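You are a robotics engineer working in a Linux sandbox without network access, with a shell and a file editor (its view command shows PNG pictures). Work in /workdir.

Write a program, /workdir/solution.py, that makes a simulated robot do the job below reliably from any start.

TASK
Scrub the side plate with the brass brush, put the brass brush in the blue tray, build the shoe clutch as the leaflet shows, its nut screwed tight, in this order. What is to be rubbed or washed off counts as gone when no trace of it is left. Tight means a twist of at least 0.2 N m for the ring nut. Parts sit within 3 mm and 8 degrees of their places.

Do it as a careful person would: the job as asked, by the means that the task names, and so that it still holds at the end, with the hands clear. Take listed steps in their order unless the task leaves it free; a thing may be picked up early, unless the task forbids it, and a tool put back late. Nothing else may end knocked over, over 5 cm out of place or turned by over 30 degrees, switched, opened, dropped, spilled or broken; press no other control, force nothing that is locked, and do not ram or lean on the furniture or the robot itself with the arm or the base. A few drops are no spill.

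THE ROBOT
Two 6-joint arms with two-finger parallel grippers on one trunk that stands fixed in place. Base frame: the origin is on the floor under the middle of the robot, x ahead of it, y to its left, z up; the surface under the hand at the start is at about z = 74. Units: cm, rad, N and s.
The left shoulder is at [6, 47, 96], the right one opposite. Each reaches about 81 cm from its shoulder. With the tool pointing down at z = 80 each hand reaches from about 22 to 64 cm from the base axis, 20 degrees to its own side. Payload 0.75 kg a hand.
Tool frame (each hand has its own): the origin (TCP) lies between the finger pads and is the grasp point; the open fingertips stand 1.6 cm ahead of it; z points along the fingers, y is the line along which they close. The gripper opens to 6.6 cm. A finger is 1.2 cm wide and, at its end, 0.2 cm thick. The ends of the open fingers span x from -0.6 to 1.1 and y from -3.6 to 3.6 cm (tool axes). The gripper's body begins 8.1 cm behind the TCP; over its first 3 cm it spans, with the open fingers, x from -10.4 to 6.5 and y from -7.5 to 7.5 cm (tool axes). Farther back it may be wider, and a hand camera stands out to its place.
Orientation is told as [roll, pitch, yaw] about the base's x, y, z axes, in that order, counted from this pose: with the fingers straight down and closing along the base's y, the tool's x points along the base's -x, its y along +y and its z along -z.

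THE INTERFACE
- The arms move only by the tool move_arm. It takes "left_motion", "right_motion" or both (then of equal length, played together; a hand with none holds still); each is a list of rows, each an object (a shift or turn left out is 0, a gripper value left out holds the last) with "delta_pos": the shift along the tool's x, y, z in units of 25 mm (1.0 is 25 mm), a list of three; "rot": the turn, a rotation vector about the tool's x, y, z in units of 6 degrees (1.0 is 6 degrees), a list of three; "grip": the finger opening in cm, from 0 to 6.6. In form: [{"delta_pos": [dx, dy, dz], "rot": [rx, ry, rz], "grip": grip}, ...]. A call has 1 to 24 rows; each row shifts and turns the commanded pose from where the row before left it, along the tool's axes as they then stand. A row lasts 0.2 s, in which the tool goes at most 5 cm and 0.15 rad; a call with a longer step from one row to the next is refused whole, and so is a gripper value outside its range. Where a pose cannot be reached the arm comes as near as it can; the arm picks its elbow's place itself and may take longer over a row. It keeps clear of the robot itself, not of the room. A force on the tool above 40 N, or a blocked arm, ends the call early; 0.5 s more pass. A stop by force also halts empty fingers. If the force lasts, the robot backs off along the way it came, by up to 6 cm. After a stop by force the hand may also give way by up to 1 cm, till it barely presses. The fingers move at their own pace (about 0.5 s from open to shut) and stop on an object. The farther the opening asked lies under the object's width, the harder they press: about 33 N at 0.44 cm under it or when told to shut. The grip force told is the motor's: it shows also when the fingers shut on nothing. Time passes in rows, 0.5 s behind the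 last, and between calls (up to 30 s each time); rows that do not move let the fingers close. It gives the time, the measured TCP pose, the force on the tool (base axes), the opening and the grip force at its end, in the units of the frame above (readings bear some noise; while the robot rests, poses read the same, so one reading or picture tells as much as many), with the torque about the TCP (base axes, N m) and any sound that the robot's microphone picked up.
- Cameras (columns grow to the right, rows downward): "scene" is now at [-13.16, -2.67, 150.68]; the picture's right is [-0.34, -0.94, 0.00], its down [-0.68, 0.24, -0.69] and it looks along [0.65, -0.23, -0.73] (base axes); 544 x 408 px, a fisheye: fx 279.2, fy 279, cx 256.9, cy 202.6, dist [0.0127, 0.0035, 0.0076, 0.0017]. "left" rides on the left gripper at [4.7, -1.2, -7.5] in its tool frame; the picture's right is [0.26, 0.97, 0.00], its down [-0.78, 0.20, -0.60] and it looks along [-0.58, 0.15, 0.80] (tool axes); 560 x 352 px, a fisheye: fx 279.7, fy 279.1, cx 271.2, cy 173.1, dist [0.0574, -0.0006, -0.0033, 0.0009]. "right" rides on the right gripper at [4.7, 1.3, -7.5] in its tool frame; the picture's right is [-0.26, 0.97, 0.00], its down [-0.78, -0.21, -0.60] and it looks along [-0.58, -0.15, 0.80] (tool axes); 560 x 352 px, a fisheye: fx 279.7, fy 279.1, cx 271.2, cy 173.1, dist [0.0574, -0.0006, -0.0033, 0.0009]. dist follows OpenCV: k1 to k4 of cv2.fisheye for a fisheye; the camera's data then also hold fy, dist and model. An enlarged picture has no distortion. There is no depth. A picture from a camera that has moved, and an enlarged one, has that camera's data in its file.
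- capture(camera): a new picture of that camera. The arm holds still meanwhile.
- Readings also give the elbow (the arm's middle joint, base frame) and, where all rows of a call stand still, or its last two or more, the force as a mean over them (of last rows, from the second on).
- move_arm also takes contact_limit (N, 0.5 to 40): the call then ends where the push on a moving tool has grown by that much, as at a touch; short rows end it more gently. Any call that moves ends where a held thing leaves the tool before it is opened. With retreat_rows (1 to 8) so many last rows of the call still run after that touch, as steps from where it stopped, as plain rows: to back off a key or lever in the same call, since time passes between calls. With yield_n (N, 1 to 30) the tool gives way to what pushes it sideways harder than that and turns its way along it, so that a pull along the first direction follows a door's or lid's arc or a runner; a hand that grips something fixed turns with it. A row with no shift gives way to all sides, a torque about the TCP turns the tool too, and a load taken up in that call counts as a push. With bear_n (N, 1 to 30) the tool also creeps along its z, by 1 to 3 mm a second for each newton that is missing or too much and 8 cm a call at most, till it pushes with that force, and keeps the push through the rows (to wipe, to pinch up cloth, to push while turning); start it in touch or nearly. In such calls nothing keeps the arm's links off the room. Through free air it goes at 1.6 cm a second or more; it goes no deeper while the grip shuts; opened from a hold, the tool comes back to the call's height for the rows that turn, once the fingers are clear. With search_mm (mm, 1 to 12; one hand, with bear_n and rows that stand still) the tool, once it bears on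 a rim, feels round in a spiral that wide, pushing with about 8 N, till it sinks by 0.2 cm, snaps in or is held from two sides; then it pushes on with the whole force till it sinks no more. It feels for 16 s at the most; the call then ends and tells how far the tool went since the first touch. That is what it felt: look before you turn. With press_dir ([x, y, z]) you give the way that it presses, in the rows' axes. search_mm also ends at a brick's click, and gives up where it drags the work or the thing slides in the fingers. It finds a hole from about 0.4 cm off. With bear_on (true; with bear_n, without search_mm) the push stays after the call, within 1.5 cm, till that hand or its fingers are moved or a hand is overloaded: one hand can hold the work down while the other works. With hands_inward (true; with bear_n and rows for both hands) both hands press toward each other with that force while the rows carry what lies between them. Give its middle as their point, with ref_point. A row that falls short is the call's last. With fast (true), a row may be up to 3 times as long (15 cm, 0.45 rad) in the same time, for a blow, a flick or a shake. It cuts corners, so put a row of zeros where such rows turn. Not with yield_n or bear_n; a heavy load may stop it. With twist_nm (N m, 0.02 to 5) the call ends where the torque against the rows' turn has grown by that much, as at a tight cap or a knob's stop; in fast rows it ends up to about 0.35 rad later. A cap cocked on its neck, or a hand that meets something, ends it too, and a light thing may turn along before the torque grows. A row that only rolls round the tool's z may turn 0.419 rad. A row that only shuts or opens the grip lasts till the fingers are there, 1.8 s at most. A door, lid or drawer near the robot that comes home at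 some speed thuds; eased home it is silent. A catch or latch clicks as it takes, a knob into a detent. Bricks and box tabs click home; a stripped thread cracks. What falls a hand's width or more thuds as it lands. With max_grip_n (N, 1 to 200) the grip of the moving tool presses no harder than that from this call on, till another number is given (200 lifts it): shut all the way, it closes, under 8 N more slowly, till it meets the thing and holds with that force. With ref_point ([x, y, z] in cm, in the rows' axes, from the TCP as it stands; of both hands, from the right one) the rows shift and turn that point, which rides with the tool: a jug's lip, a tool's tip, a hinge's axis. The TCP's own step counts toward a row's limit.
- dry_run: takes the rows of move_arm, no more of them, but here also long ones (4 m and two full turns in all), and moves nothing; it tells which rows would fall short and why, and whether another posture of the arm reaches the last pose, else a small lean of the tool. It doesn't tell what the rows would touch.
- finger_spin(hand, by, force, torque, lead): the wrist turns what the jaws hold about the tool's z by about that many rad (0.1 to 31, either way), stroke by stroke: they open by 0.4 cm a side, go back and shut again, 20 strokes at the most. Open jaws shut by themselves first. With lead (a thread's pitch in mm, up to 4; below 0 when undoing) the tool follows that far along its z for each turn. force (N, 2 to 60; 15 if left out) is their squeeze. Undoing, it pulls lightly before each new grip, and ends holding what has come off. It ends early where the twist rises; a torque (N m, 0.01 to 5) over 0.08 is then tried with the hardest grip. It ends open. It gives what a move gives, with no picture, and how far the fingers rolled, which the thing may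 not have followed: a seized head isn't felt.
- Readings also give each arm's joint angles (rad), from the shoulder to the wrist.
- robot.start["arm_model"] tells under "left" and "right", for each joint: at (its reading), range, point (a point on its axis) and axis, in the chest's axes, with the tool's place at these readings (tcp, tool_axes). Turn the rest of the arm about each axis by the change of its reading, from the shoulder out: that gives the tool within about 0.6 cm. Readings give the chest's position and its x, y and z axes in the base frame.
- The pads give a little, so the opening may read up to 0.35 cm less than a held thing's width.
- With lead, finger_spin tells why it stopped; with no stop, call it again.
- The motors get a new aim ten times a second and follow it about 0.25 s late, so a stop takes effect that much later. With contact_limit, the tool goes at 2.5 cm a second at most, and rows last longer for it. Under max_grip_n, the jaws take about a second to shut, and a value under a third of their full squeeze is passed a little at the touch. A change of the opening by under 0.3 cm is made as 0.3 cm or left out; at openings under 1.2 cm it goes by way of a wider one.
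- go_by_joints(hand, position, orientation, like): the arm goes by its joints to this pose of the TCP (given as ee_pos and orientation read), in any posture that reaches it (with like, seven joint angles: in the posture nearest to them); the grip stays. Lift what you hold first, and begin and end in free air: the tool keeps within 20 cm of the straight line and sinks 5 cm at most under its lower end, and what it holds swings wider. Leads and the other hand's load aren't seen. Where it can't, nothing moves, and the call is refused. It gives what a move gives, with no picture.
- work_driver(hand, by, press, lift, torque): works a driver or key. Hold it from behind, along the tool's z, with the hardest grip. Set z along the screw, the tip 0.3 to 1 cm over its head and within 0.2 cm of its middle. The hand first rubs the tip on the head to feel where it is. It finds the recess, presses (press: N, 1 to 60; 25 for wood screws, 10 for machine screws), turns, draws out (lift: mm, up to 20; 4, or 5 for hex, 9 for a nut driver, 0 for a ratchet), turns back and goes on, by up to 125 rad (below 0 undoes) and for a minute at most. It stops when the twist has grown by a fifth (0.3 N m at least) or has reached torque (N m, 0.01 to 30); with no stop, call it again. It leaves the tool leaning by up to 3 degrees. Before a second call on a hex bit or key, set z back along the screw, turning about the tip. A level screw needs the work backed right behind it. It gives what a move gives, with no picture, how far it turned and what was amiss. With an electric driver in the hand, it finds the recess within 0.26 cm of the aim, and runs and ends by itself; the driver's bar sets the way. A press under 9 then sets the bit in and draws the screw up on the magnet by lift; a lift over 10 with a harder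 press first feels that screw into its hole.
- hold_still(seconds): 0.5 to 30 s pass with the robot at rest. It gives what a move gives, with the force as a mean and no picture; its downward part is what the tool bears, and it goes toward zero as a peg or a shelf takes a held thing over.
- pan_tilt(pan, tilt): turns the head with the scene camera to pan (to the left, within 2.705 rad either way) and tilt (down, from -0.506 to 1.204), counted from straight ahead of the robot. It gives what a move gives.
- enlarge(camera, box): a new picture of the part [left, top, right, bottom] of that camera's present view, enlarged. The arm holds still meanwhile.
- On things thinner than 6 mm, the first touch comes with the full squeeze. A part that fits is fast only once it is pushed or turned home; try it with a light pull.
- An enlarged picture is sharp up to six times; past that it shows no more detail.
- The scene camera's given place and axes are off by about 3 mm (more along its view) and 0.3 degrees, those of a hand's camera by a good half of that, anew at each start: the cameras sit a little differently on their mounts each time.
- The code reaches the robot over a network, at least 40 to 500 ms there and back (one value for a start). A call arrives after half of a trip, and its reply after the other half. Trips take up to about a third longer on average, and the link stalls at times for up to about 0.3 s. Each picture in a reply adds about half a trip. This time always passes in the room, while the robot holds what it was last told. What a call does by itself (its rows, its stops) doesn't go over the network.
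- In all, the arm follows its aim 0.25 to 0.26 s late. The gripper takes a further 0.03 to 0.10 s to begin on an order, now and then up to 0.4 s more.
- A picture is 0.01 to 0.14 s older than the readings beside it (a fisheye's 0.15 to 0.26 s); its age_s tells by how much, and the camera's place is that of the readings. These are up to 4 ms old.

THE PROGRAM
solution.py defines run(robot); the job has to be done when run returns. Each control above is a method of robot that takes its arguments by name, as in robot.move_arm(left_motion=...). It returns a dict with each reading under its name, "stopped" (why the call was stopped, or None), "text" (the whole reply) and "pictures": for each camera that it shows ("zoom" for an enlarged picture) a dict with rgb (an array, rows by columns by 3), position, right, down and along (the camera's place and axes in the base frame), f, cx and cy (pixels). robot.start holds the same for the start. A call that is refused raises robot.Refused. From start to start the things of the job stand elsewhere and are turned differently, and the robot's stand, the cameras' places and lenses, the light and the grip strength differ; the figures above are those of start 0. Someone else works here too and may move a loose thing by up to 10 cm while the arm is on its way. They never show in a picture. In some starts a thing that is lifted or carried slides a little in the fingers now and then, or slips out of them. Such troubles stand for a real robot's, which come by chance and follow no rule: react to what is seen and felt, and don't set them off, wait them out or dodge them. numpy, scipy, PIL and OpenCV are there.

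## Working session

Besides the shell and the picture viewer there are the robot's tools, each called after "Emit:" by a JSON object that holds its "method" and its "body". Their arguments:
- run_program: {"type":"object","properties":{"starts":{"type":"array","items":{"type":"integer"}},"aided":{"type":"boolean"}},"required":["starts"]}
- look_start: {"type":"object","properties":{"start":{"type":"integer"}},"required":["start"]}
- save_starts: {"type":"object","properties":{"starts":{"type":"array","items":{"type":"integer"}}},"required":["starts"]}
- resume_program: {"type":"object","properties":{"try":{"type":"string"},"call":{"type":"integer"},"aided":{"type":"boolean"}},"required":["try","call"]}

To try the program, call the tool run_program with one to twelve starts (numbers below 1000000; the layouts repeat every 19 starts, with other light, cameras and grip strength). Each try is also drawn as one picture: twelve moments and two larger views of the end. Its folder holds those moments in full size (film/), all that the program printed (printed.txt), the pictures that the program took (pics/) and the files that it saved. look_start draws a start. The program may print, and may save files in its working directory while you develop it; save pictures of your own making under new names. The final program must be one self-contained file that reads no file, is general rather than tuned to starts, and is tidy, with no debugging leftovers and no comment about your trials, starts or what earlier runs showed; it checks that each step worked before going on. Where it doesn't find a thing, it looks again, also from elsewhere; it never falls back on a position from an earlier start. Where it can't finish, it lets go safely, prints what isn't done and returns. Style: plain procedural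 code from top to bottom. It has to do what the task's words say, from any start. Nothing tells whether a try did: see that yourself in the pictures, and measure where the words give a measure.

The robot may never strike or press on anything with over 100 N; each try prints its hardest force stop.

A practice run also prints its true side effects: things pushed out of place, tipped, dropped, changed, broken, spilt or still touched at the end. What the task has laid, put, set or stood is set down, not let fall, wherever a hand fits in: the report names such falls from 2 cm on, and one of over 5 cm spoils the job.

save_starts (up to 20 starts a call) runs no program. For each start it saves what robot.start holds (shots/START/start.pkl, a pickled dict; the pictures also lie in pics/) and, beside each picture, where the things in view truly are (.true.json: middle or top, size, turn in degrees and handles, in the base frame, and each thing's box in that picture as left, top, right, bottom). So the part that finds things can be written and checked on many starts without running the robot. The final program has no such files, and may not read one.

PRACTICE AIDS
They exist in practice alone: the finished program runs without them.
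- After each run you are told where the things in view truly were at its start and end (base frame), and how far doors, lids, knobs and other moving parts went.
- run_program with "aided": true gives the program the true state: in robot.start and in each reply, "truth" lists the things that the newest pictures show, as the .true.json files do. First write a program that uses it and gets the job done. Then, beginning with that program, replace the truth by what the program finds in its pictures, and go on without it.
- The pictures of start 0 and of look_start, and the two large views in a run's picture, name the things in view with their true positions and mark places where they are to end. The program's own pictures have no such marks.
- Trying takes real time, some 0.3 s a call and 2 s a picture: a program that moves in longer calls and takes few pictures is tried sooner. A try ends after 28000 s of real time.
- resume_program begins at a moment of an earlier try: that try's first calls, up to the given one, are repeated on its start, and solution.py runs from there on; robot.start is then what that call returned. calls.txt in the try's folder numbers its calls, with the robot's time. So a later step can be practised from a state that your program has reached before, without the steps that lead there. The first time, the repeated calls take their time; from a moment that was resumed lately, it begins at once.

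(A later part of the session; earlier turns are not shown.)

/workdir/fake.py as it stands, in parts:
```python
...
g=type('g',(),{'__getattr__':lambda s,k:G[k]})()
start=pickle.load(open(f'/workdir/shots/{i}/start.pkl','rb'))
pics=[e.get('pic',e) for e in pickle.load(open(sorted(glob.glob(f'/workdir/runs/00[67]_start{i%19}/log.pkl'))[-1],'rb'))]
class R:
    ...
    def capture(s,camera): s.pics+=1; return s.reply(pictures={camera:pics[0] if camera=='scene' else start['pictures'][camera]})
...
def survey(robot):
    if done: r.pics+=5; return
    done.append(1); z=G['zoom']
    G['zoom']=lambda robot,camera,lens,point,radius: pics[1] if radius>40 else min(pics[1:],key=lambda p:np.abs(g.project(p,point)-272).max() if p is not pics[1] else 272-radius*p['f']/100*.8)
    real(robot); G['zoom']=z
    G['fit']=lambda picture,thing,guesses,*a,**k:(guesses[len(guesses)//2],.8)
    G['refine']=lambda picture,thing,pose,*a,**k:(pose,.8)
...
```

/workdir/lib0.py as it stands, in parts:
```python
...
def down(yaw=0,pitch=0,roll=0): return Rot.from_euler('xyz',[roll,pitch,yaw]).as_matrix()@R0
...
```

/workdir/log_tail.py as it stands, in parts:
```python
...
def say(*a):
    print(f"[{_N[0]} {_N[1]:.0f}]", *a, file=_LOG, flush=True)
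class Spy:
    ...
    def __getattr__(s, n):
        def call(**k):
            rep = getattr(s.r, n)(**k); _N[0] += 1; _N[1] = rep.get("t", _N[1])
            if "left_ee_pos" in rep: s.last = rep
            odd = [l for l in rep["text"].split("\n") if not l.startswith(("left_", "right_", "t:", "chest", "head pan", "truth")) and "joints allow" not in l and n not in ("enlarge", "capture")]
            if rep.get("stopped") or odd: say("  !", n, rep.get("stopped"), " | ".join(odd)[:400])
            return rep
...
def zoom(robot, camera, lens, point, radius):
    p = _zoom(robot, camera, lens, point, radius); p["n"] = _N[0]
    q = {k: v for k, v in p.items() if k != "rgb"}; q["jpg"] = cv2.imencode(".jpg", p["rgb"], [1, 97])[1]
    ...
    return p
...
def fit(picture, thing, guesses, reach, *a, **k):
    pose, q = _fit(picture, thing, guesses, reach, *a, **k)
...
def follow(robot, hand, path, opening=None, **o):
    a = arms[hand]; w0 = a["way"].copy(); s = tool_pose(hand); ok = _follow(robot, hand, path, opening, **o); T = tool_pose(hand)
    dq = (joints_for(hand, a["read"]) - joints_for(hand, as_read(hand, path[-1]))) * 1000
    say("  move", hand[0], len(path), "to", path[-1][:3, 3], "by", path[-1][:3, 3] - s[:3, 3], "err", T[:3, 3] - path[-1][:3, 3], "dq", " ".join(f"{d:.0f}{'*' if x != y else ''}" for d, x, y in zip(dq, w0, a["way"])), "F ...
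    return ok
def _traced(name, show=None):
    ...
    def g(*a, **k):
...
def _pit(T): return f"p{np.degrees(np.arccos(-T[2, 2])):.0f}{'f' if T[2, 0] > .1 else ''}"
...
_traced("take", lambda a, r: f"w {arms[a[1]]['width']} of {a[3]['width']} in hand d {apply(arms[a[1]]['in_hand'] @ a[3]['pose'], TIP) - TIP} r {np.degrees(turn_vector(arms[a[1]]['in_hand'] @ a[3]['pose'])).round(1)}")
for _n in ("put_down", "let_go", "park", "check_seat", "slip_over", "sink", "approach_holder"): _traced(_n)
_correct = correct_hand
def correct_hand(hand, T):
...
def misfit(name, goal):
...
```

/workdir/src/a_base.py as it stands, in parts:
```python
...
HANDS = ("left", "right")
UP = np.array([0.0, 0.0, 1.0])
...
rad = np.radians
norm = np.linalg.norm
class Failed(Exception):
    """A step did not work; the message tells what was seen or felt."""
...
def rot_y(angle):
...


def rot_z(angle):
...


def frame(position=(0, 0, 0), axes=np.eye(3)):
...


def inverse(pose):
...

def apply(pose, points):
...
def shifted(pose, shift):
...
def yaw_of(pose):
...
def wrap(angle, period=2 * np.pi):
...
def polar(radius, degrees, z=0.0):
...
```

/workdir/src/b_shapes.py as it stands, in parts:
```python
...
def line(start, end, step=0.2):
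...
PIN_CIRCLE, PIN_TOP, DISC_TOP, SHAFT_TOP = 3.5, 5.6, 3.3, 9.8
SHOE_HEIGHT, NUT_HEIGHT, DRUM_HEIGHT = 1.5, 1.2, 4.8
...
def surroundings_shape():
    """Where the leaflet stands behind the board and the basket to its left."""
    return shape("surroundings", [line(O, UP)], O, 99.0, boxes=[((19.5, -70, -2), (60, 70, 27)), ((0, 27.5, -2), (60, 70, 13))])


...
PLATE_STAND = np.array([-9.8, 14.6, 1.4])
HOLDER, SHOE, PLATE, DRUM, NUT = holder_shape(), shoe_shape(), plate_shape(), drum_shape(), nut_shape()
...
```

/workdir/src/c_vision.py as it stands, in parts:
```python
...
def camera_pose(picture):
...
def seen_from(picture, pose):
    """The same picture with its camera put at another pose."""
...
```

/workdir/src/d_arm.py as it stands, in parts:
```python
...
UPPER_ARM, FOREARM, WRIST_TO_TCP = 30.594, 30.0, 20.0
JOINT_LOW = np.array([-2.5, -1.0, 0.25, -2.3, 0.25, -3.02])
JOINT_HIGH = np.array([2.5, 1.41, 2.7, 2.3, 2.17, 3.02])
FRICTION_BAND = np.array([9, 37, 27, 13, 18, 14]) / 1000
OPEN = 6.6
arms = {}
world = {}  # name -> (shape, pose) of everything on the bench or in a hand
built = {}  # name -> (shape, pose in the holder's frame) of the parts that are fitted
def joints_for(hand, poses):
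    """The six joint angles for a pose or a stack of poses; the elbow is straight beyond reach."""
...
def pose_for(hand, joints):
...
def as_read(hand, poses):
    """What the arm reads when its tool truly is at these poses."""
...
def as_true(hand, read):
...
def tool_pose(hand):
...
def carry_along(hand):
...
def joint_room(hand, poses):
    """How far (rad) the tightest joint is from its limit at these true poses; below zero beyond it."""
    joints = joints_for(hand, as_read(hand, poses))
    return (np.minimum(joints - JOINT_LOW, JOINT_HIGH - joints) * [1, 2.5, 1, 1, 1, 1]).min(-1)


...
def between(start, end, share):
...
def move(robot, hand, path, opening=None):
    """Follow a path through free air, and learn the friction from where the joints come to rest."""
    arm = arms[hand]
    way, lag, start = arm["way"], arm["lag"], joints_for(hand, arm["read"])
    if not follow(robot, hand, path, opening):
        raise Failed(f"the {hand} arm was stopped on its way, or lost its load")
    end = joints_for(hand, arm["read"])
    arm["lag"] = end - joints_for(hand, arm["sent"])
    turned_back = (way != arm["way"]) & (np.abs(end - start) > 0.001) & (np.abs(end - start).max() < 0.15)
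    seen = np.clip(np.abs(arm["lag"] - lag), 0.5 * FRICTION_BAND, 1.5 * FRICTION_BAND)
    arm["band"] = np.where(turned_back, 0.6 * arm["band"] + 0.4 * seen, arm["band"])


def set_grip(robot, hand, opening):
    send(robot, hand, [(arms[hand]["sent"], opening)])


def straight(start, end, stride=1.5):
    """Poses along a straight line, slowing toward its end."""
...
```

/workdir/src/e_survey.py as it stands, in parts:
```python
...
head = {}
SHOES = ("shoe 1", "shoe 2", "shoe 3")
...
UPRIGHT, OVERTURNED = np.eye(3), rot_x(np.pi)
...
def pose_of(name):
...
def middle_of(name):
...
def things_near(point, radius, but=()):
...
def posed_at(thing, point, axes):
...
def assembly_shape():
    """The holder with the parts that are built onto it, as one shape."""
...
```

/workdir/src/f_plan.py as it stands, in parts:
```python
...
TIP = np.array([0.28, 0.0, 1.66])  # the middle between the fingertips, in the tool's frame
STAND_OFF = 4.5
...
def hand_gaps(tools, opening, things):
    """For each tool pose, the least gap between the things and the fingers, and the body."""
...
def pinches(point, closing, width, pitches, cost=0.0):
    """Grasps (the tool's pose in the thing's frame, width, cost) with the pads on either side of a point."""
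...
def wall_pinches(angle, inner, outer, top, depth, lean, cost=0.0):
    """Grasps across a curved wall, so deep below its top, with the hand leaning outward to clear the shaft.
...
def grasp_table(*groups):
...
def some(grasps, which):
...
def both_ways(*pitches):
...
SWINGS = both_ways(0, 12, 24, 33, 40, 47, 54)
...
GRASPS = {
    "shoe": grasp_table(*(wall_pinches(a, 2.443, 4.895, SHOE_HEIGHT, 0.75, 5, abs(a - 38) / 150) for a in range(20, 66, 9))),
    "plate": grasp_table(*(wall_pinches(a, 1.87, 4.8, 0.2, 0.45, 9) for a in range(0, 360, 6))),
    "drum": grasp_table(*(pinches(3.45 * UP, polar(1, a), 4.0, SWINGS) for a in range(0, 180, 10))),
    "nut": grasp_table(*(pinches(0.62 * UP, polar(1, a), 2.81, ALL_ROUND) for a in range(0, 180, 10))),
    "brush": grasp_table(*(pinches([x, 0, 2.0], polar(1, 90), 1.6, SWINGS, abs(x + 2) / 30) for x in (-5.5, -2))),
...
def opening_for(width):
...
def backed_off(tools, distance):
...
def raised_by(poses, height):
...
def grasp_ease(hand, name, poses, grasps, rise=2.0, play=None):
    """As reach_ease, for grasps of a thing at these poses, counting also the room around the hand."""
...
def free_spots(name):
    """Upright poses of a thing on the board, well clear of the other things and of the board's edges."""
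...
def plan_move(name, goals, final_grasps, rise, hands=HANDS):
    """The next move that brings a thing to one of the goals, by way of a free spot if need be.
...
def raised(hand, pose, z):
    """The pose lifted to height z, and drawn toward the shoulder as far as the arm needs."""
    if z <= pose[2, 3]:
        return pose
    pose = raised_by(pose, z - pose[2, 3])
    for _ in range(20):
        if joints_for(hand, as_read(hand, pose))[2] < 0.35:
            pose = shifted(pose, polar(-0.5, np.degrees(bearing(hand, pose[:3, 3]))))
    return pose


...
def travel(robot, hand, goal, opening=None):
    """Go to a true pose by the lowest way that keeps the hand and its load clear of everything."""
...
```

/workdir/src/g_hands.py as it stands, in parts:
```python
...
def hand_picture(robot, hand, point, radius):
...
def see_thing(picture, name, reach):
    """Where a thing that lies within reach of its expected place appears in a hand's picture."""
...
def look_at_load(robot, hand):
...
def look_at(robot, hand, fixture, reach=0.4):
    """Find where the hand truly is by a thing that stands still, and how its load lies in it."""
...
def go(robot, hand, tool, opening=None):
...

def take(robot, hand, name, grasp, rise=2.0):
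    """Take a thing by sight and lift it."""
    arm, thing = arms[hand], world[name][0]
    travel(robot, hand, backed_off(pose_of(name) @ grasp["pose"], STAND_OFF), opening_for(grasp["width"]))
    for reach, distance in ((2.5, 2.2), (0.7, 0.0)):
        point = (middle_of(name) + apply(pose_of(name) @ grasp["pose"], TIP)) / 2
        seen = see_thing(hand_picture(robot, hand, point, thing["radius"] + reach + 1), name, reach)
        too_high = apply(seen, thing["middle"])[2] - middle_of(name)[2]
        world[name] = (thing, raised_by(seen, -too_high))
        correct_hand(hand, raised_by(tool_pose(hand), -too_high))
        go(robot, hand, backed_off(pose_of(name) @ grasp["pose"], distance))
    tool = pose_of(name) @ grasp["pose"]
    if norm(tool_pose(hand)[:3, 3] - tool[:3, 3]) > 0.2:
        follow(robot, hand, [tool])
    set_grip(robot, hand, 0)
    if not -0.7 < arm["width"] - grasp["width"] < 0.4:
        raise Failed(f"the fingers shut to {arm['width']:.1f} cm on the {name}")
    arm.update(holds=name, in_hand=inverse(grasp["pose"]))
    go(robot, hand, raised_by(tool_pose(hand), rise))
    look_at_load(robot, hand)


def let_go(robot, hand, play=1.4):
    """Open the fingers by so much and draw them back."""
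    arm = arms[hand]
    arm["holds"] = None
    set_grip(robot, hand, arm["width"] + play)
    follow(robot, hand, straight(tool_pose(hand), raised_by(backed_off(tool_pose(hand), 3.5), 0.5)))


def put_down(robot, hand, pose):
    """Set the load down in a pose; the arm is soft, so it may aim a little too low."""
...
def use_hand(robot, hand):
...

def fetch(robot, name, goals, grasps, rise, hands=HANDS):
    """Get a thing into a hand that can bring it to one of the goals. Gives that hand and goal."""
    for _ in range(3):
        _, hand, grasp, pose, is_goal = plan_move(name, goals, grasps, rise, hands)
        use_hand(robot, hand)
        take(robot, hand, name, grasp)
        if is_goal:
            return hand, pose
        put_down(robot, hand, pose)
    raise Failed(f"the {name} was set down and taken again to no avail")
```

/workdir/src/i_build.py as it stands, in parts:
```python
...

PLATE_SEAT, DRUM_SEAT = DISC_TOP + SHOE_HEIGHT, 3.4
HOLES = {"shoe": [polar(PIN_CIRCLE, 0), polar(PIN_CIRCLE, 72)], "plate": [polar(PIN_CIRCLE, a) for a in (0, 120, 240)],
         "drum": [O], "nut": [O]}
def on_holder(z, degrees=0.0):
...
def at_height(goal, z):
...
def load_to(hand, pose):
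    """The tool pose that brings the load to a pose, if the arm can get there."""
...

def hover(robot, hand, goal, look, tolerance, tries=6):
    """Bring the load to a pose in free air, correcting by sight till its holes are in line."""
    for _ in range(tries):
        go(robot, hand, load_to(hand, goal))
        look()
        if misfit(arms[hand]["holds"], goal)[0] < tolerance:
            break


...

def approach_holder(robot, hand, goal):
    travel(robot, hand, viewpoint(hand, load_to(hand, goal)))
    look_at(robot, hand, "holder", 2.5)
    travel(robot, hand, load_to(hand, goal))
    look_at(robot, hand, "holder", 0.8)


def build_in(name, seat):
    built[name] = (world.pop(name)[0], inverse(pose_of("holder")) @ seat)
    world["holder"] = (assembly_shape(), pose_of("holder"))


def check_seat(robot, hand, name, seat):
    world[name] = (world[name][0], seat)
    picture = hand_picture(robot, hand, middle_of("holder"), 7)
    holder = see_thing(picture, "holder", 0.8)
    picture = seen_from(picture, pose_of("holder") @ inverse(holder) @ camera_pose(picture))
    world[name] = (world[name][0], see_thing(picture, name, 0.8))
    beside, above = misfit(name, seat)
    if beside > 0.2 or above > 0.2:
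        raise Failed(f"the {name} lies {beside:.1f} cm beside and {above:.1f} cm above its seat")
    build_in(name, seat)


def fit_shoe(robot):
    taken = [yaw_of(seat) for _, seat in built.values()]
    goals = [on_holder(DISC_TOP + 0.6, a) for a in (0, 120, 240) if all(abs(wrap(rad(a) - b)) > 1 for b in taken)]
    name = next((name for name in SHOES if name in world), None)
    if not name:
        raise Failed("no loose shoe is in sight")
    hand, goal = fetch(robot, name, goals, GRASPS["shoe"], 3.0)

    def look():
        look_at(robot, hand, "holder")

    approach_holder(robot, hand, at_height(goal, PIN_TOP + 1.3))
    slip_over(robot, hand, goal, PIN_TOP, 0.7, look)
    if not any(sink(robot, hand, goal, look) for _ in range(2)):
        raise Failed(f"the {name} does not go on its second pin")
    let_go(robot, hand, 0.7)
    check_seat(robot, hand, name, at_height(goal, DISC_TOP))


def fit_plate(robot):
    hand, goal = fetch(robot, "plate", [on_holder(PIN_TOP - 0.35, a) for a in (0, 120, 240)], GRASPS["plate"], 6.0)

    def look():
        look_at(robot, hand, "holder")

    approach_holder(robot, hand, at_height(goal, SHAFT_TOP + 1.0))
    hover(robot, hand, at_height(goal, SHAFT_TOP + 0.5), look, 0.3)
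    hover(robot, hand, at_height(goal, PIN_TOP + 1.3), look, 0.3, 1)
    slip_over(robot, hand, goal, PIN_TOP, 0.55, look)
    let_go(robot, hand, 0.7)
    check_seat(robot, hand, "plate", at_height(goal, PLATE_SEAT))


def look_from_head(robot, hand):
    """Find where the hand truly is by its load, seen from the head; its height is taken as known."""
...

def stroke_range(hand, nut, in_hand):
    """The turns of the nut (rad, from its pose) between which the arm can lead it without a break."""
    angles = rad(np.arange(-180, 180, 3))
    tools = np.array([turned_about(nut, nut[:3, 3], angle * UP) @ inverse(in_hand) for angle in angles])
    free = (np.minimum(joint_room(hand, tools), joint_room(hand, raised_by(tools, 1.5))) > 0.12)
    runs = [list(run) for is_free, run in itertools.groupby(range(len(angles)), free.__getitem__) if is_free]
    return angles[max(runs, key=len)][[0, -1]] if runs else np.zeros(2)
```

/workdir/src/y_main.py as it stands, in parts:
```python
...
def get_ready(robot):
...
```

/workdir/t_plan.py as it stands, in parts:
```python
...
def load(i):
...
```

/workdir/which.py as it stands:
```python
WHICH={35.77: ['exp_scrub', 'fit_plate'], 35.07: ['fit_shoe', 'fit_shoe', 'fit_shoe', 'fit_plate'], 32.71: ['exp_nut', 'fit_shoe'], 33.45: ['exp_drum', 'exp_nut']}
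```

View /workdir/v/a.png

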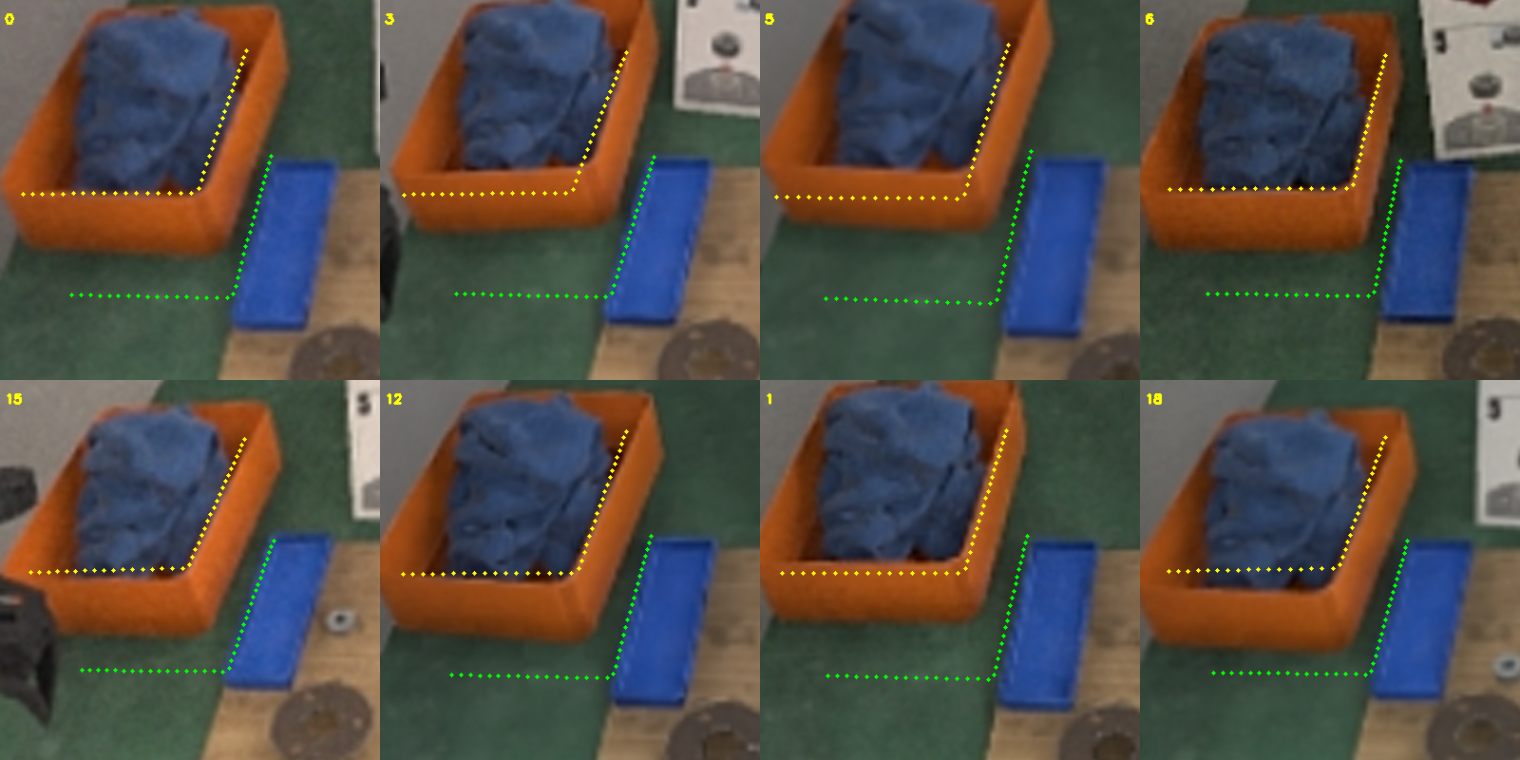

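```bash
cd /workdir && cp -r src src_bak3 && python3 - <<'E'
import re
def sub(f,a,b,n=1):
    s=open('src/'+f).read(); assert a in s,(f,a); open('src/'+f,'w').write(s.replace(a,b,n))
sub('b_shapes.py','((0, 27.5, -2), (60, 70, 13))','((3, 27.5, -2), (60, 70, 12))')
sub('d_arm.py','JOINT_LOW = np.array([-2.5, -1.0, 0.25, -2.3, 0.25, -3.02])','JOINT_LOW = np.array([-2.5, -1.0, 0.45, -2.3, 0.25, -3.02])')
sub('d_arm.py','FRICTION_BAND = np.array([9, 37, 27, 13, 18, 14]) / 1000','FRICTION_BAND = np.array([5.5, 30, 16, 8, 12, 8]) / 1000\nRUN_UP = np.array([8, 14, 10, 18, 14, 18]) / 1000')
sub('d_arm.py','[1, 2.5, 1, 1, 1, 1]','[1, 2.5, 0.5, 1, 1, 1]')
sub('d_arm.py','0.5 * FRICTION_BAND, 1.5 * FRICTION_BAND','0.6 * FRICTION_BAND, 1.5 * FRICTION_BAND')
sub('d_arm.py','''def set_grip(''','''def settle(robot, hand, tool, onward=-UP):
    """Come to a pose with each joint turning the way it will go on, so that friction and play repeat."""
    here, further = joints_for(hand, as_read(hand, np.array([tool, shifted(tool, onward)])))
    way = np.where(np.abs(further - here) > 0.003, np.sign(further - here), arms[hand]["way"])
    start = as_true(hand, pose_for(hand, here - way * RUN_UP - 0.3 * (further - here)))
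    move(robot, hand, straight(tool_pose(hand), start) + [between(start, tool, share) for share in (0, 0.5, 0.85, 1)])


def set_grip(''')
sub('f_plan.py','[2] < 0.35:','[2] < 0.75:')
sub('f_plan.py','wall_pinches(a, 1.87, 4.8, 0.2, 0.45, 9)','wall_pinches(a, 1.87, 4.8, 0.2, 0.6, 9)')
s=open('src/g_hands.py').read()
a=s.index('def take('); b=s.index('def let_go(')
s=s[:a]+'''def take(robot, hand, name, grasp):
    """Take a thing by sight and lift it."""
    arm, thing = arms[hand], world[name][0]

    def look(reach):
        point = (middle_of(name) + apply(pose_of(name) @ grasp["pose"], TIP)) / 2
        seen = see_thing(hand_picture(robot, hand, point, thing["radius"] + reach + 1), name, reach)
        too_high = apply(seen, thing["middle"])[2] - middle_of(name)[2]
        world[name] = (thing, raised_by(seen, -too_high))
        correct_hand(hand, raised_by(tool_pose(hand), -too_high))
        return pose_of(name) @ grasp["pose"]

    travel(robot, hand, backed_off(pose_of(name) @ grasp["pose"], STAND_OFF), opening_for(grasp["width"]))
    go(robot, hand, backed_off(look(2.5), 2.2))
    tool = look(0.7)
    for _ in range(3):
        follow(robot, hand, straight(tool_pose(hand), tool))
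        tool = look(0.5)
        beside, above = norm((tool_pose(hand) - tool)[:2, 3]), (tool_pose(hand) - tool)[2, 3]
        if beside < 0.3 and -0.25 < above < 0.1:
            break
    in_hand = inverse(tool_pose(hand)) @ pose_of(name)
    set_grip(robot, hand, 0)
    if not -0.7 < arm["width"] - grasp["width"] < 0.4:
        raise Failed(f"the fingers shut to {arm['width']:.1f} cm on the {name}")
    arm.update(holds=name, in_hand=shifted(inverse(grasp["pose"]), (in_hand - inverse(grasp["pose"]))[:3, 3] * [1, 0, 1]))
    move(robot, hand, [raised_by(tool_pose(hand), rise) for rise in (0.2, 0.5, 0.9, 1.6, 2.5)])
    look_at_load(robot, hand)


'''+s[b:]
a=s.index('def fetch(')
s=s[:a]+'''def fetch(robot, name, goals, grasps, rise, hands=HANDS):
    """Get a thing into a hand that can bring it to one of the goals. Gives that hand and goal."""
    if name not in world:
        raise Failed(f"the {name} is not in sight")
    for _ in range(3):
        _, hand, grasp, pose, is_goal = plan_move(name, goals, grasps, rise, hands)
        use_hand(robot, hand)
        take(robot, hand, name, grasp)
        if is_goal:
            return hand, pose
        put_down(robot, hand, pose)
    raise Failed(f"the {name} was set down and taken again to no avail")


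'''
open('src/g_hands.py','w').write(s)

s=open('src/i_build.py').read()
a=s.index('def hover('); b=s.index('def approach_holder(')
s=s[:a]+'''def hover(robot, hand, goal, look, tolerance):
    """Bring the load to a pose in free air, correcting by sight till its holes are in line."""
    for _ in range(5):
        settle(robot, hand, load_to(hand, goal))
        look()
        if misfit(arms[hand]["holds"], goal)[0] < tolerance:
            break


def sink(robot, hand, goal, look):
    """Lower the load straight down, then if need be toward the goal and harder. Gives whether it went down."""
    name = arms[hand]["holds"]
    for extra in (0.0, 0.3):
        aim = raised_by(goal, -extra) if extra else raised_by(pose_of(name), (goal - pose_of(name))[2, 3])
        follow(robot, hand, straight(tool_pose(hand), load_to(hand, aim), 0.35))
        look()
        if misfit(name, goal)[1] < 0.3:
            return True
    return False


def slip_over(robot, hand, goal, top, depth, look, tolerance=0.07):
    """Bring the holes of the load over pins that end at height top, and so deep onto them."""
    for _ in range(4):
        hover(robot, hand, at_height(goal, top + 0.4), look, tolerance)
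        if sink(robot, hand, at_height(goal, top - depth), look):
            return
        follow(robot, hand, [raised_by(tool_pose(hand), 0.5)])
    raise Failed(f"the {arms[hand]['holds']} does not go on")


'''+s[b:]
a=s.index('def build_in('); b=s.index('def fit_shoe(')
s=s[:a]+'''def check_seat(robot, hand, name, seat):
    """Look whether a part that was let go lies in its seat, and count it as built if so."""
    part, bare = world.pop(name)[0], world["holder"]
    built[name] = (part, inverse(bare[1]) @ seat)
    whole = (assembly_shape(), bare[1])
    del built[name]
    picture = hand_picture(robot, hand, middle_of("holder"), 7)
    seen, _ = fit(picture, whole[0], [whole[1]], 0.8, (), (0.5, 0.05))
    picture = seen_from(picture, whole[1] @ inverse(seen) @ camera_pose(picture))
    world[name] = (part, seat)
    world[name] = (part, see_thing(picture, name, 0.8))
    beside, above = misfit(name, seat)
    if beside > 0.2 or above > 0.2:
        raise Failed(f"the {name} lies {beside:.1f} cm beside and {above:.1f} cm above its seat")
    built[name] = (world.pop(name)[0], inverse(bare[1]) @ seat)
    world["holder"] = whole


'''+s[b:]
s=s.replace('''    hover(robot, hand, at_height(goal, PIN_TOP + 1.3), look, 0.3, 1)
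''','''    go(robot, hand, load_to(hand, at_height(goal, PIN_TOP + 1.5)))
    look()
''')
s=s.replace('''    if not any(sink(robot, hand, goal, look) for _ in range(2)):''','''    if not any(sink(robot, hand, goal, look) for _ in range(3)):''')
s=s.replace("PLATE_SEAT, DRUM_SEAT = DISC_TOP + SHOE_HEIGHT, 3.4\n","PLATE_SEAT, DRUM_SEAT, DRUM_WEB, SHAFT_STEP = DISC_TOP + SHOE_HEIGHT, 3.4, 2.45, 8.04\nNUT_SEAT, THREAD_TOP, THREAD_PITCH = DRUM_SEAT + DRUM_HEIGHT, 9.2, 0.175\n")
a=s.index('def stroke_range(')
s=s[:a]+'''def fit_drum(robot):
    hand, goal = fetch(robot, "drum", [on_holder(DRUM_SEAT, a) for a in range(0, 360, 10)], GRASPS["drum"], 7.5)

    def look():
        look_at_load(robot, hand)
        look_from_head(robot, hand)

    travel(robot, hand, load_to(hand, at_height(goal, SHAFT_TOP + 1.2)))
    look()
    slip_over(robot, hand, goal, SHAFT_TOP - DRUM_WEB + 0.3, 1.3, look, 0.12)
    for z in (SHAFT_STEP - DRUM_WEB - 0.9, DRUM_SEAT):
        if not any(sink(robot, hand, at_height(goal, z), look) for _ in range(3)):
            break
    let_go(robot, hand)
    check_seat(robot, hand, "drum", goal)


def fit_nut(robot):
    """Set the nut on the end of the shaft, till it rests on the thread."""
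    goals = [on_holder(THREAD_TOP + NUT_HEIGHT / 2, a) @ posed_at(NUT, O, way) for a in range(0, 360, 10) for way in (UPRIGHT, OVERTURNED)]
    hand, goal = fetch(robot, "nut", goals, GRASPS["nut"], 2.5)
    if goal[2, 2] < 0:
        flip = posed_at(NUT, NUT["middle"], OVERTURNED)
        goal, arms[hand]["in_hand"] = goal @ flip, arms[hand]["in_hand"] @ flip
        carry_along(hand)

    def look():
        look_at(robot, hand, "holder")

    approach_holder(robot, hand, at_height(goal, SHAFT_TOP + 1.6))
    slip_over(robot, hand, goal, SHAFT_TOP, 0.7, look)
    let_go(robot, hand)
    check_seat(robot, hand, "nut", goal)


def longest_stroke(nut):
    """The hand and grasp that can turn the nut farthest at one go, and the nut's yaw at both ends."""
    yaws, strokes = rad(np.arange(-270, 270, 3)), []
    poses = np.array([frame(nut[:3, 3], rot_z(yaw)) for yaw in yaws])
    things = things_near(nut[:3, 3], 30, but=["nut"])
    for hand, (grasp, _, _) in itertools.product(HANDS, pinches(0.7 * UP, polar(1, 0), 0, (33, 40, 47, 54))):
        fingers, body = hand_gaps(poses @ grasp, OPEN, things)
        free = (joint_room(hand, poses @ grasp) > 0.12) & (fingers > 0.2) & (body > 1.5)
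        for is_free, run in itertools.groupby(range(len(yaws)), free.__getitem__):
            run = list(run)[:50]
            if is_free:
                strokes.append((len(run) - 10 * grasp[2, 2] - 10 * (grasp[2, 0] > 0), hand, grasp, yaws[run[-1]], yaws[run[0]]))
    if not strokes:
        raise Failed("no hand can turn the nut")
    return max(strokes, key=lambda stroke: stroke[0])[1:]


def screw_nut(robot):
    """Turn the nut down stroke by stroke, about its own axis, till it is tight."""
    height = built.pop("nut")[1][2, 3] if "nut" in built else pose_of("nut")[2, 3] - pose_of("holder")[2, 3]
    world.update(holder=(assembly_shape(), pose_of("holder")), nut=(NUT, on_holder(height)))
    hand, grasp, first, last = longest_stroke(on_holder(NUT_SEAT))
    arm, advance, errors = arms[hand], THREAD_PITCH * (first - last) / (2 * np.pi), {}

    def nut_at(yaw, z):
        return frame(on_holder(z)[:3, 3], rot_z(yaw))

    def stroke(*ends):
        """The way between two places of the nut (yaw, height); the arm's error differs from end to end."""
        read = []
        for yaw, z in ends:
            arm.update(errors.get(yaw, {}))
            read.append(as_read(hand, nut_at(yaw, z) @ grasp) @ inverse(grasp))
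        return [as_true(hand, between(*read, share) @ grasp) for share in np.linspace(0, 1, int((first - last) / 0.135) + 2)[1:]]

    def look(yaw):
        look_at(robot, hand, "holder", 0.6 if yaw in errors else 1.5)
        errors[yaw] = dict(offset=arm["offset"], twist=arm["twist"])

    use_hand(robot, hand)
    travel(robot, hand, backed_off(nut_at(first, height) @ grasp, 3.0), 4.6)
    look_at(robot, hand, "holder", 2.5)
    go(robot, hand, nut_at(first, height) @ grasp)
    for count in range(45):
        world["nut"] = (NUT, nut_at(first, height))
        for _ in range(3):
            look(first)
            if norm((tool_pose(hand) - pose_of("nut") @ grasp)[:3, 3]) < 0.2:
                break
            follow(robot, hand, [pose_of("nut") @ grasp])
        set_grip(robot, hand, 0)
        arm.update(holds="nut", in_hand=inverse(grasp))
        free = follow(robot, hand, stroke((first, height - 0.05), (last, height - advance - 0.1)), twist_nm=0.3)
        if free:
            look(last)
            height = pose_of("nut")[2, 3] - pose_of("holder")[2, 3]
            misfit("nut", nut_at(last, NUT_SEAT))
        arm["holds"] = None
        set_grip(robot, hand, 4.6)
        if not free:
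            break
        move(robot, hand, stroke((last, height + 0.1), (first, height)))
    let_go(robot, hand, 0.4)


'''
open('src/i_build.py','w').write(s)
E
cat > src/h_scrub.py <<'E'
# ---------------------------------------------------------------- scrubbing

BRISTLES = np.array([6.35, 0.0, 0.0])
HEAD_GRASPS = grasp_table(pinches(BRISTLES + 1.2 * UP, polar(1, 90), 1.3, both_ways(0, 12, 24)))
HEAD_GRASPS["cost"] = 2 * HEAD_GRASPS["cost"] + 0.3 * (HEAD_GRASPS["pose"][:, 0, 0] < 0)
SCRUB = dict(depth=0.4, tilt=0.0, radius=3.5, rounds=3, rows=3)


def brush_on_plate(azimuth, yaw, rise, side=0.0, tilt=0.0):
    """The bristles on the plate's ring at an azimuth; with the same yaw, the handle lies across the centre."""
    axes = rot_z(rad(yaw)) @ rot_y(rad(tilt))
    point = pose_of("plate")[:3, 3] + polar(SCRUB["radius"], azimuth, 0.2 + rise) + polar(side, azimuth + 90)
    return frame(point - axes @ BRISTLES, axes)


def scrub_plate(robot):
    if "plate" not in world:
        raise Failed("the plate is not in sight")
    hand, _ = fetch(robot, "brush", [brush_on_plate(a, a, 0.5) for a in range(0, 360, 30)], HEAD_GRASPS, 3.0, ["left"])
    arm = arms[hand]

    def tool(*place):
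        return brush_on_plate(*place) @ inverse(arm["in_hand"])

    neutral = min(range(0, 360, 3), key=lambda a: abs(joints_for(hand, as_read(hand, tool(a, a, 0)))[5]))
    places = sorted((wrap(np.degrees(yaw_of(pose_of("plate"))) + 60 * k - neutral, 360), k % 2) for k in range(6))
    for number in range(SCRUB["rounds"]):
        for count, (angle, unsupported) in enumerate(places[::(-1) ** number]):
            azimuth, yaw, tilt = neutral + angle, neutral + np.clip(angle, -158, 158), SCRUB["tilt"] * unsupported
            if not count:
                travel(robot, hand, tool(azimuth, yaw, 3.0, 0, tilt))
                look_at(robot, hand, "plate", 2.5)
            go(robot, hand, tool(azimuth, yaw, 1.2, 0, tilt))
            look_at(robot, hand, "plate", 0.8)
            follow(robot, hand, straight(tool_pose(hand), tool(azimuth, yaw, -SCRUB["depth"], 0, tilt), 0.6))
            sides = 2.4 * np.sin(np.pi / SCRUB["rows"] * np.arange(1, 8 * SCRUB["rows"] + 1))
            follow(robot, hand, [tool(azimuth, yaw, -SCRUB["depth"], side, tilt) for side in sides])
            scrubbed(robot, hand)
            go(robot, hand, tool(azimuth, yaw, 1.2))
        inspect_plate(robot, hand)


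def scrubbed(robot, hand):
    pass


def inspect_plate(robot, hand):
    travel(robot, hand, shifted(tool_pose(hand), [-2, 14, 8]))
    zoom(robot, "scene", head["lens"], middle_of("plate"), 6)


def stow_brush(robot):
    goals = [pose_of("tray") @ frame((0, 0, 0.45), rot_z(rad(a)) @ rot_y(rad(-2))) for a in (0, 180)]
    hand = next((hand for hand in HANDS if arms[hand]["holds"] == "brush"), None)
    if hand:
        goal = max(goals, key=lambda goal: joint_room(hand, goal @ inverse(arms[hand]["in_hand"])))
    else:
        hand, goal = fetch(robot, "brush", goals, GRASPS["brush"], 4.0)
    travel(robot, hand, raised_by(goal, 5) @ inverse(arms[hand]["in_hand"]))
    look_at(robot, hand, "tray", 2.0)
    put_down(robot, hand, goal)


E
cat > exp2.py <<'E'
import traceback
def attempt(robot, f, *a):
    say("=====", f.__name__)
    try: f(robot, *a); say("OK", f.__name__); return True
    except Exception as e:
        say("FAILED", f.__name__, traceback.format_exc()[-500:] if not isinstance(e, Failed) else e)
        return False
def tell(robot, *names):
    r = robot.capture(camera="scene")
    say("truth", [(t["name"][:12], t.get("centre"), t.get("yaw"), t.get("tilt")) for t in r.get("truth", []) if any(n in t["name"] for n in names)])
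def scrubbed(robot, hand):
    look_at(robot, hand, "plate", .8); say("bristles", apply(inverse(pose_of("plate")) @ pose_of("brush"), [(4.6, 0, 0), (8.1, 0, 0)]).ravel())
def lift_plate(robot):
    _, hand, grasp, pose, _ = plan_move("plate", [on_holder(PIN_TOP - 0.35, a) for a in (0, 120, 240)], GRASPS["plate"], 6.0)
    take(robot, hand, "plate", grasp)
    put_down(robot, hand, max((s for s in free_spots("plate")), key=lambda s: joint_room(hand, s @ grasp["pose"]) - .01 * norm(s[:3, 3] - pose_of("plate")[:3, 3])) @ frame(.4 * UP))
def flat_plate(robot):
    G = grasp_table(*(wall_pinches(a, 1.87, 4.8, 0.2, 0.15, 0) for a in range(0, 360, 15))); G = some(G, G["pose"][:, 2, 2] < -.999)
    hand, k = max(((h, k) for h in HANDS for k in range(len(G["cost"]))), key=lambda o: grasp_ease(o[0], "plate", raised_by(pose_of("plate"), .5), some(G, [o[1]]))[0])
    use_hand(robot, hand); g = some(G, k); g["pose"] = raised_by(g["pose"], -.15); take(robot, hand, "plate", g)
    put_down(robot, hand, pose_of("board") @ frame(PLATE_STAND, rot_z(rad(30))))
def run(robot):
    robot = Spy(robot); key = round(robot.start["left_ee_pos"][0], 2); which, opts = WHICH[key]; SCRUB.update(opts)
    get_ready(robot); survey(robot)
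    for step in which:
        if not attempt(robot, globals()[step]): break
        if step not in ("scrub_plate", "fit_nut") and not attempt(robot, clear_view): break
        if step in ("fit_drum", "fit_nut", "screw_nut"): tell(robot, "drum", "nut", "holder")
E
python3 - <<'E'
import pickle
k=lambda i:round(pickle.load(open(f'/workdir/shots/{i}/start.pkl','rb'))['left_ee_pos'][0],2)
S=['scrub_plate','stow_brush','lift_plate','flat_plate']; A=['fit_shoe']*3+['fit_plate','fit_drum','fit_nut','screw_nut']
W={k(3):(S,dict()),k(5):(S,dict(depth=.9)),k(7):(S,dict(tilt=2.5)),k(10):(S,dict(radius=4.0,depth=.15)),k(0):(A,{}),k(8):(A,{}),k(18):(A,{}),k(6):(A,{})}
assert len(W)==8; open('/workdir/which.py','w').write('WHICH='+repr(W)+'\n')
s=open('/workdir/log_tail.py').read()
s=s.replace('''f"w{a['width']:.2f}", ""''','''f"w{a['width']:.2f} e{joints_for(hand, a['read'])[2]:.2f} tz{robot.last[hand + '_torque'][2]:.2f}", ""''')
s=s.replace('for _n in ("put_down"','_traced("longest_stroke", lambda a, r: f"{r[0]} {_pit(r[1])} {np.degrees(r[2:])}")\nfor _n in ("put_down"')
open('/workdir/log_tail.py','w').write(s)
E
python3 build.py log_tail.py exp2.py which.py; (python3 fake.py 3; grep "FAILED\|OK\|plan_move l\|plan_move r" /tmp/fake/log.txt | cut -c1-300;  python3 fake.py 18; grep "FAILED\|OK [fs]\|-> plan_move\|-> longest" /tmp/fake/log.txt | cut -c1-400) 2>&1 | tail -50
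```

```text
1642 lines
sim 349 calls 196 pics 76 cpu 8 real min 17
[4 6]    -> plan_move left merit 1.23 p11f>p12f to [35.21 23.17 77.3 ] yaw 0 goal True cpu0.1
[151 275] OK scrub_plate
[159 287] OK stow_brush
[160 290] OK clear_view
[160 290]    -> plan_move left merit 0.41 p41>p41 to [53.47  8.5  80.45] yaw -120 goal True cpu3.3
[176 316] OK lift_plate
[177 321] OK clear_view
[195 346] OK flat_plate
[196 349] OK clear_view
sim 591 calls 472 pics 210 cpu 21 real min 33
[4 7]    -> plan_move right merit 0.61 p40>p40 to [43.85 -1.92 75.2 ] yaw 75 goal False cpu0.9
[20 30]    -> plan_move left merit 1.08 p47>p47 to [58.59  3.05 79.1 ] yaw 0 goal True cpu0.2
[47 65] OK fit_shoe
[48 69]    -> plan_move right merit 0.81 p45>p54 to [58.59  3.05 79.1 ] yaw 120 goal True cpu0.9
[73 99] OK fit_shoe
[74 103]    -> plan_move right merit 0.76 p38>p54 to [58.59  3.05 79.1 ] yaw -120 goal True cpu0.7
[101 136] OK fit_shoe
[102 140]    -> plan_move left merit 0.41 p41>p41 to [58.59  3.05 80.45] yaw 120 goal True cpu2.9
[128 172] OK fit_plate
[129 176]    -> plan_move right merit 0.77 p55>p54 to [58.59  3.05 78.6 ] yaw 80 goal True cpu2.0
[162 209] OK fit_drum
[164 214]    -> plan_move left merit 1.17 p45>p47 to [58.59  3.05 84.4 ] yaw -70 goal True cpu3.6
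[186 240] OK fit_nut
[187 241]    -> longest_stroke left p40 [-105. -153.] cpu1.3
[470 587] OK screw_nut
```

```bash
cd /workdir && cat > t.py <<'E'
from dev import *
for k in range(3): built[SHOES[k]]=(SHOE,frame(DISC_TOP*UP,rot_z(rad(120*k))))
A=[(assembly_shape(),np.eye(4))]
for depth in (.45,.6,.75):
  for lean in (9,12,15,18):
    G=grasp_table(wall_pinches(60,1.87,4.8,.2,depth,lean)); out=[]
    for j in range(len(G['cost'])):
        T=frame(5.1*UP)@G['pose'][j]; p=SWINGS[j//2]
        if p>=33:
            f,b=hand_gaps(T[None],G['width'][j]+.15,A); f2,_=hand_gaps(backed_off(T[None],2),G['width'][j]+.15,A); out.append(f"{p}{'f' if T[2,0]>.1 else ' '}:{min(f[0],f2[0]):5.2f}")
    print(depth,lean,*out)
E
python3 t.py
```

```text
0.45 9 33f:-0.13 33 :-0.12 40f:-0.13 40 :-0.12 47f:-0.09 47 :-0.12 54f:-0.07 54 :-0.12
0.45 12 33f:-0.19 33 :-0.17 40f:-0.18 40 :-0.17 47f:-0.14 47 :-0.17 54f:-0.11 54 :-0.18
0.45 15 33f:-0.15 33 :-0.16 40f:-0.15 40 :-0.16 47f:-0.19 47 :-0.16 54f:-0.18 54 :-0.16
0.45 18 33f:-0.15 33 :-0.12 40f:-0.18 40 :-0.14 47f:-0.17 47 :-0.17 54f:-0.19 54 :-0.19
0.6 9 33f:-0.17 33 :-0.13 40f:-0.16 40 :-0.13 47f:-0.16 47 :-0.13 54f:-0.35 54 :-0.14
0.6 12 33f:-0.20 33 :-0.18 40f:-0.18 40 :-0.19 47f:-0.18 47 :-0.19 54f:-0.26 54 :-0.20
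0.6 15 33f:-0.12 33 :-0.15 40f:-0.16 40 :-0.13 47f:-0.16 47 :-0.14 54f:-0.21 54 :-0.19
0.6 18 33f:-0.18 33 :-0.15 40f:-0.16 40 :-0.18 47f:-0.16 47 :-0.18 54f:-0.21 54 :-0.14
0.75 9 33f:-0.28 33 :-0.19 40f:-0.29 40 :-0.17 47f:-0.41 47 :-0.20 54f:-0.72 54 :-0.24
0.75 12 33f:-0.19 33 :-0.17 40f:-0.17 40 :-0.15 47f:-0.31 47 :-0.18 54f:-0.67 54 :-0.19
0.75 15 33f:-0.15 33 :-0.15 40f:-0.19 40 :-0.18 47f:-0.20 47 :-0.18 54f:-0.63 54 :-0.19
0.75 18 33f:-0.18 33 :-0.18 40f:-0.12 40 :-0.14 47f:-0.13 47 :-0.14 54f:-0.64 54 :-0.12
```

```bash
cd /workdir && cat > t.py <<'E'
from dev import *
for k in range(3): built[SHOES[k]]=(SHOE,frame(DISC_TOP*UP,rot_z(rad(120*k))))
A=[(assembly_shape(),np.eye(4))]
for depth in (.45,.6,.75):
  for lean in (9,12,15,18):
    best={}
    for az in range(84,132,3):
      G=grasp_table(wall_pinches(az,1.87,4.8,.2,depth,lean))
      for j in range(len(G['cost'])):
        T=frame(5.25*UP)@G['pose'][j]; p=SWINGS[j//2]
        if p>=24:
            f,b=hand_gaps(T[None],G['width'][j]+.15,A); f2,_=hand_gaps(backed_off(T[None],2),G['width'][j]+.15,A); k=f"{p}{'f' if T[2,0]>.1 else ''}"
            best[k]=max(best.get(k,(-9,)),(min(f[0],f2[0]),az))
    print(depth,lean,*[f"{k}:{v[0]:.2f}@{v[1]}" for k,v in best.items()])
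E
python3 t.py
```

```text
0.45 9 24f:-0.12@99 24:-0.03@120 33f:0.08@126 33:-0.04@105 40f:0.05@126 40:0.15@105 47f:-0.00@105 47:0.14@120 54f:-0.07@105 54:0.14@105
0.45 12 24f:0.08@105 24:0.09@108 33f:0.13@102 33:0.17@102 40f:0.12@102 40:0.25@96 47f:0.11@117 47:0.20@99 54f:0.03@105 54:0.15@99
0.45 15 24f:0.19@105 24:0.19@102 33f:0.21@102 33:0.24@102 40f:0.12@102 40:0.21@102 47f:0.16@99 47:0.15@99 54f:0.10@105 54:0.14@99
0.45 18 24f:0.14@105 24:0.14@105 33f:0.20@102 33:0.20@102 40f:0.12@102 40:0.21@102 47f:0.16@99 47:0.14@99 54f:0.10@96 54:0.14@99
0.6 9 24f:-0.22@120 24:-0.09@120 33f:-0.06@126 33:-0.13@123 40f:-0.10@126 40:0.04@120 47f:-0.16@99 47:0.03@96 54f:-0.31@111 54:0.00@102
0.6 12 24f:-0.02@96 24:0.03@102 33f:-0.01@111 33:0.07@96 40f:-0.02@102 40:0.14@96 47f:-0.06@111 47:0.14@99 54f:-0.26@87 54:0.08@102
0.6 15 24f:0.11@99 24:0.15@105 33f:0.09@102 33:0.20@102 40f:0.08@99 40:0.21@102 47f:0.05@99 47:0.18@99 54f:-0.21@129 54:0.09@96
0.6 18 24f:0.14@102 24:0.09@105 33f:0.17@102 33:0.18@102 40f:0.08@102 40:0.20@102 47f:0.06@99 47:0.17@99 54f:-0.21@87 54:0.08@96
0.75 9 24f:-0.26@96 24:-0.19@120 33f:-0.21@129 33:-0.19@114 40f:-0.25@126 40:-0.01@126 47f:-0.32@129 47:-0.08@99 54f:-0.72@117 54:-0.19@102
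0.75 12 24f:-0.07@105 24:-0.08@102 33f:-0.16@111 33:0.00@117 40f:-0.17@102 40:0.04@117 47f:-0.26@111 47:-0.00@123 54f:-0.67@123 54:-0.11@102
0.75 15 24f:0.08@99 24:0.04@102 33f:-0.03@117 33:0.12@102 40f:-0.05@105 40:0.09@99 47f:-0.20@108 47:0.04@99 54f:-0.63@117 54:-0.05@102
0.75 18 24f:0.09@102 24:0.09@102 33f:0.10@102 33:0.13@102 40f:0.06@99 40:0.15@99 47f:-0.13@96 47:0.08@99 54f:-0.64@123 54:-0.05@96
```

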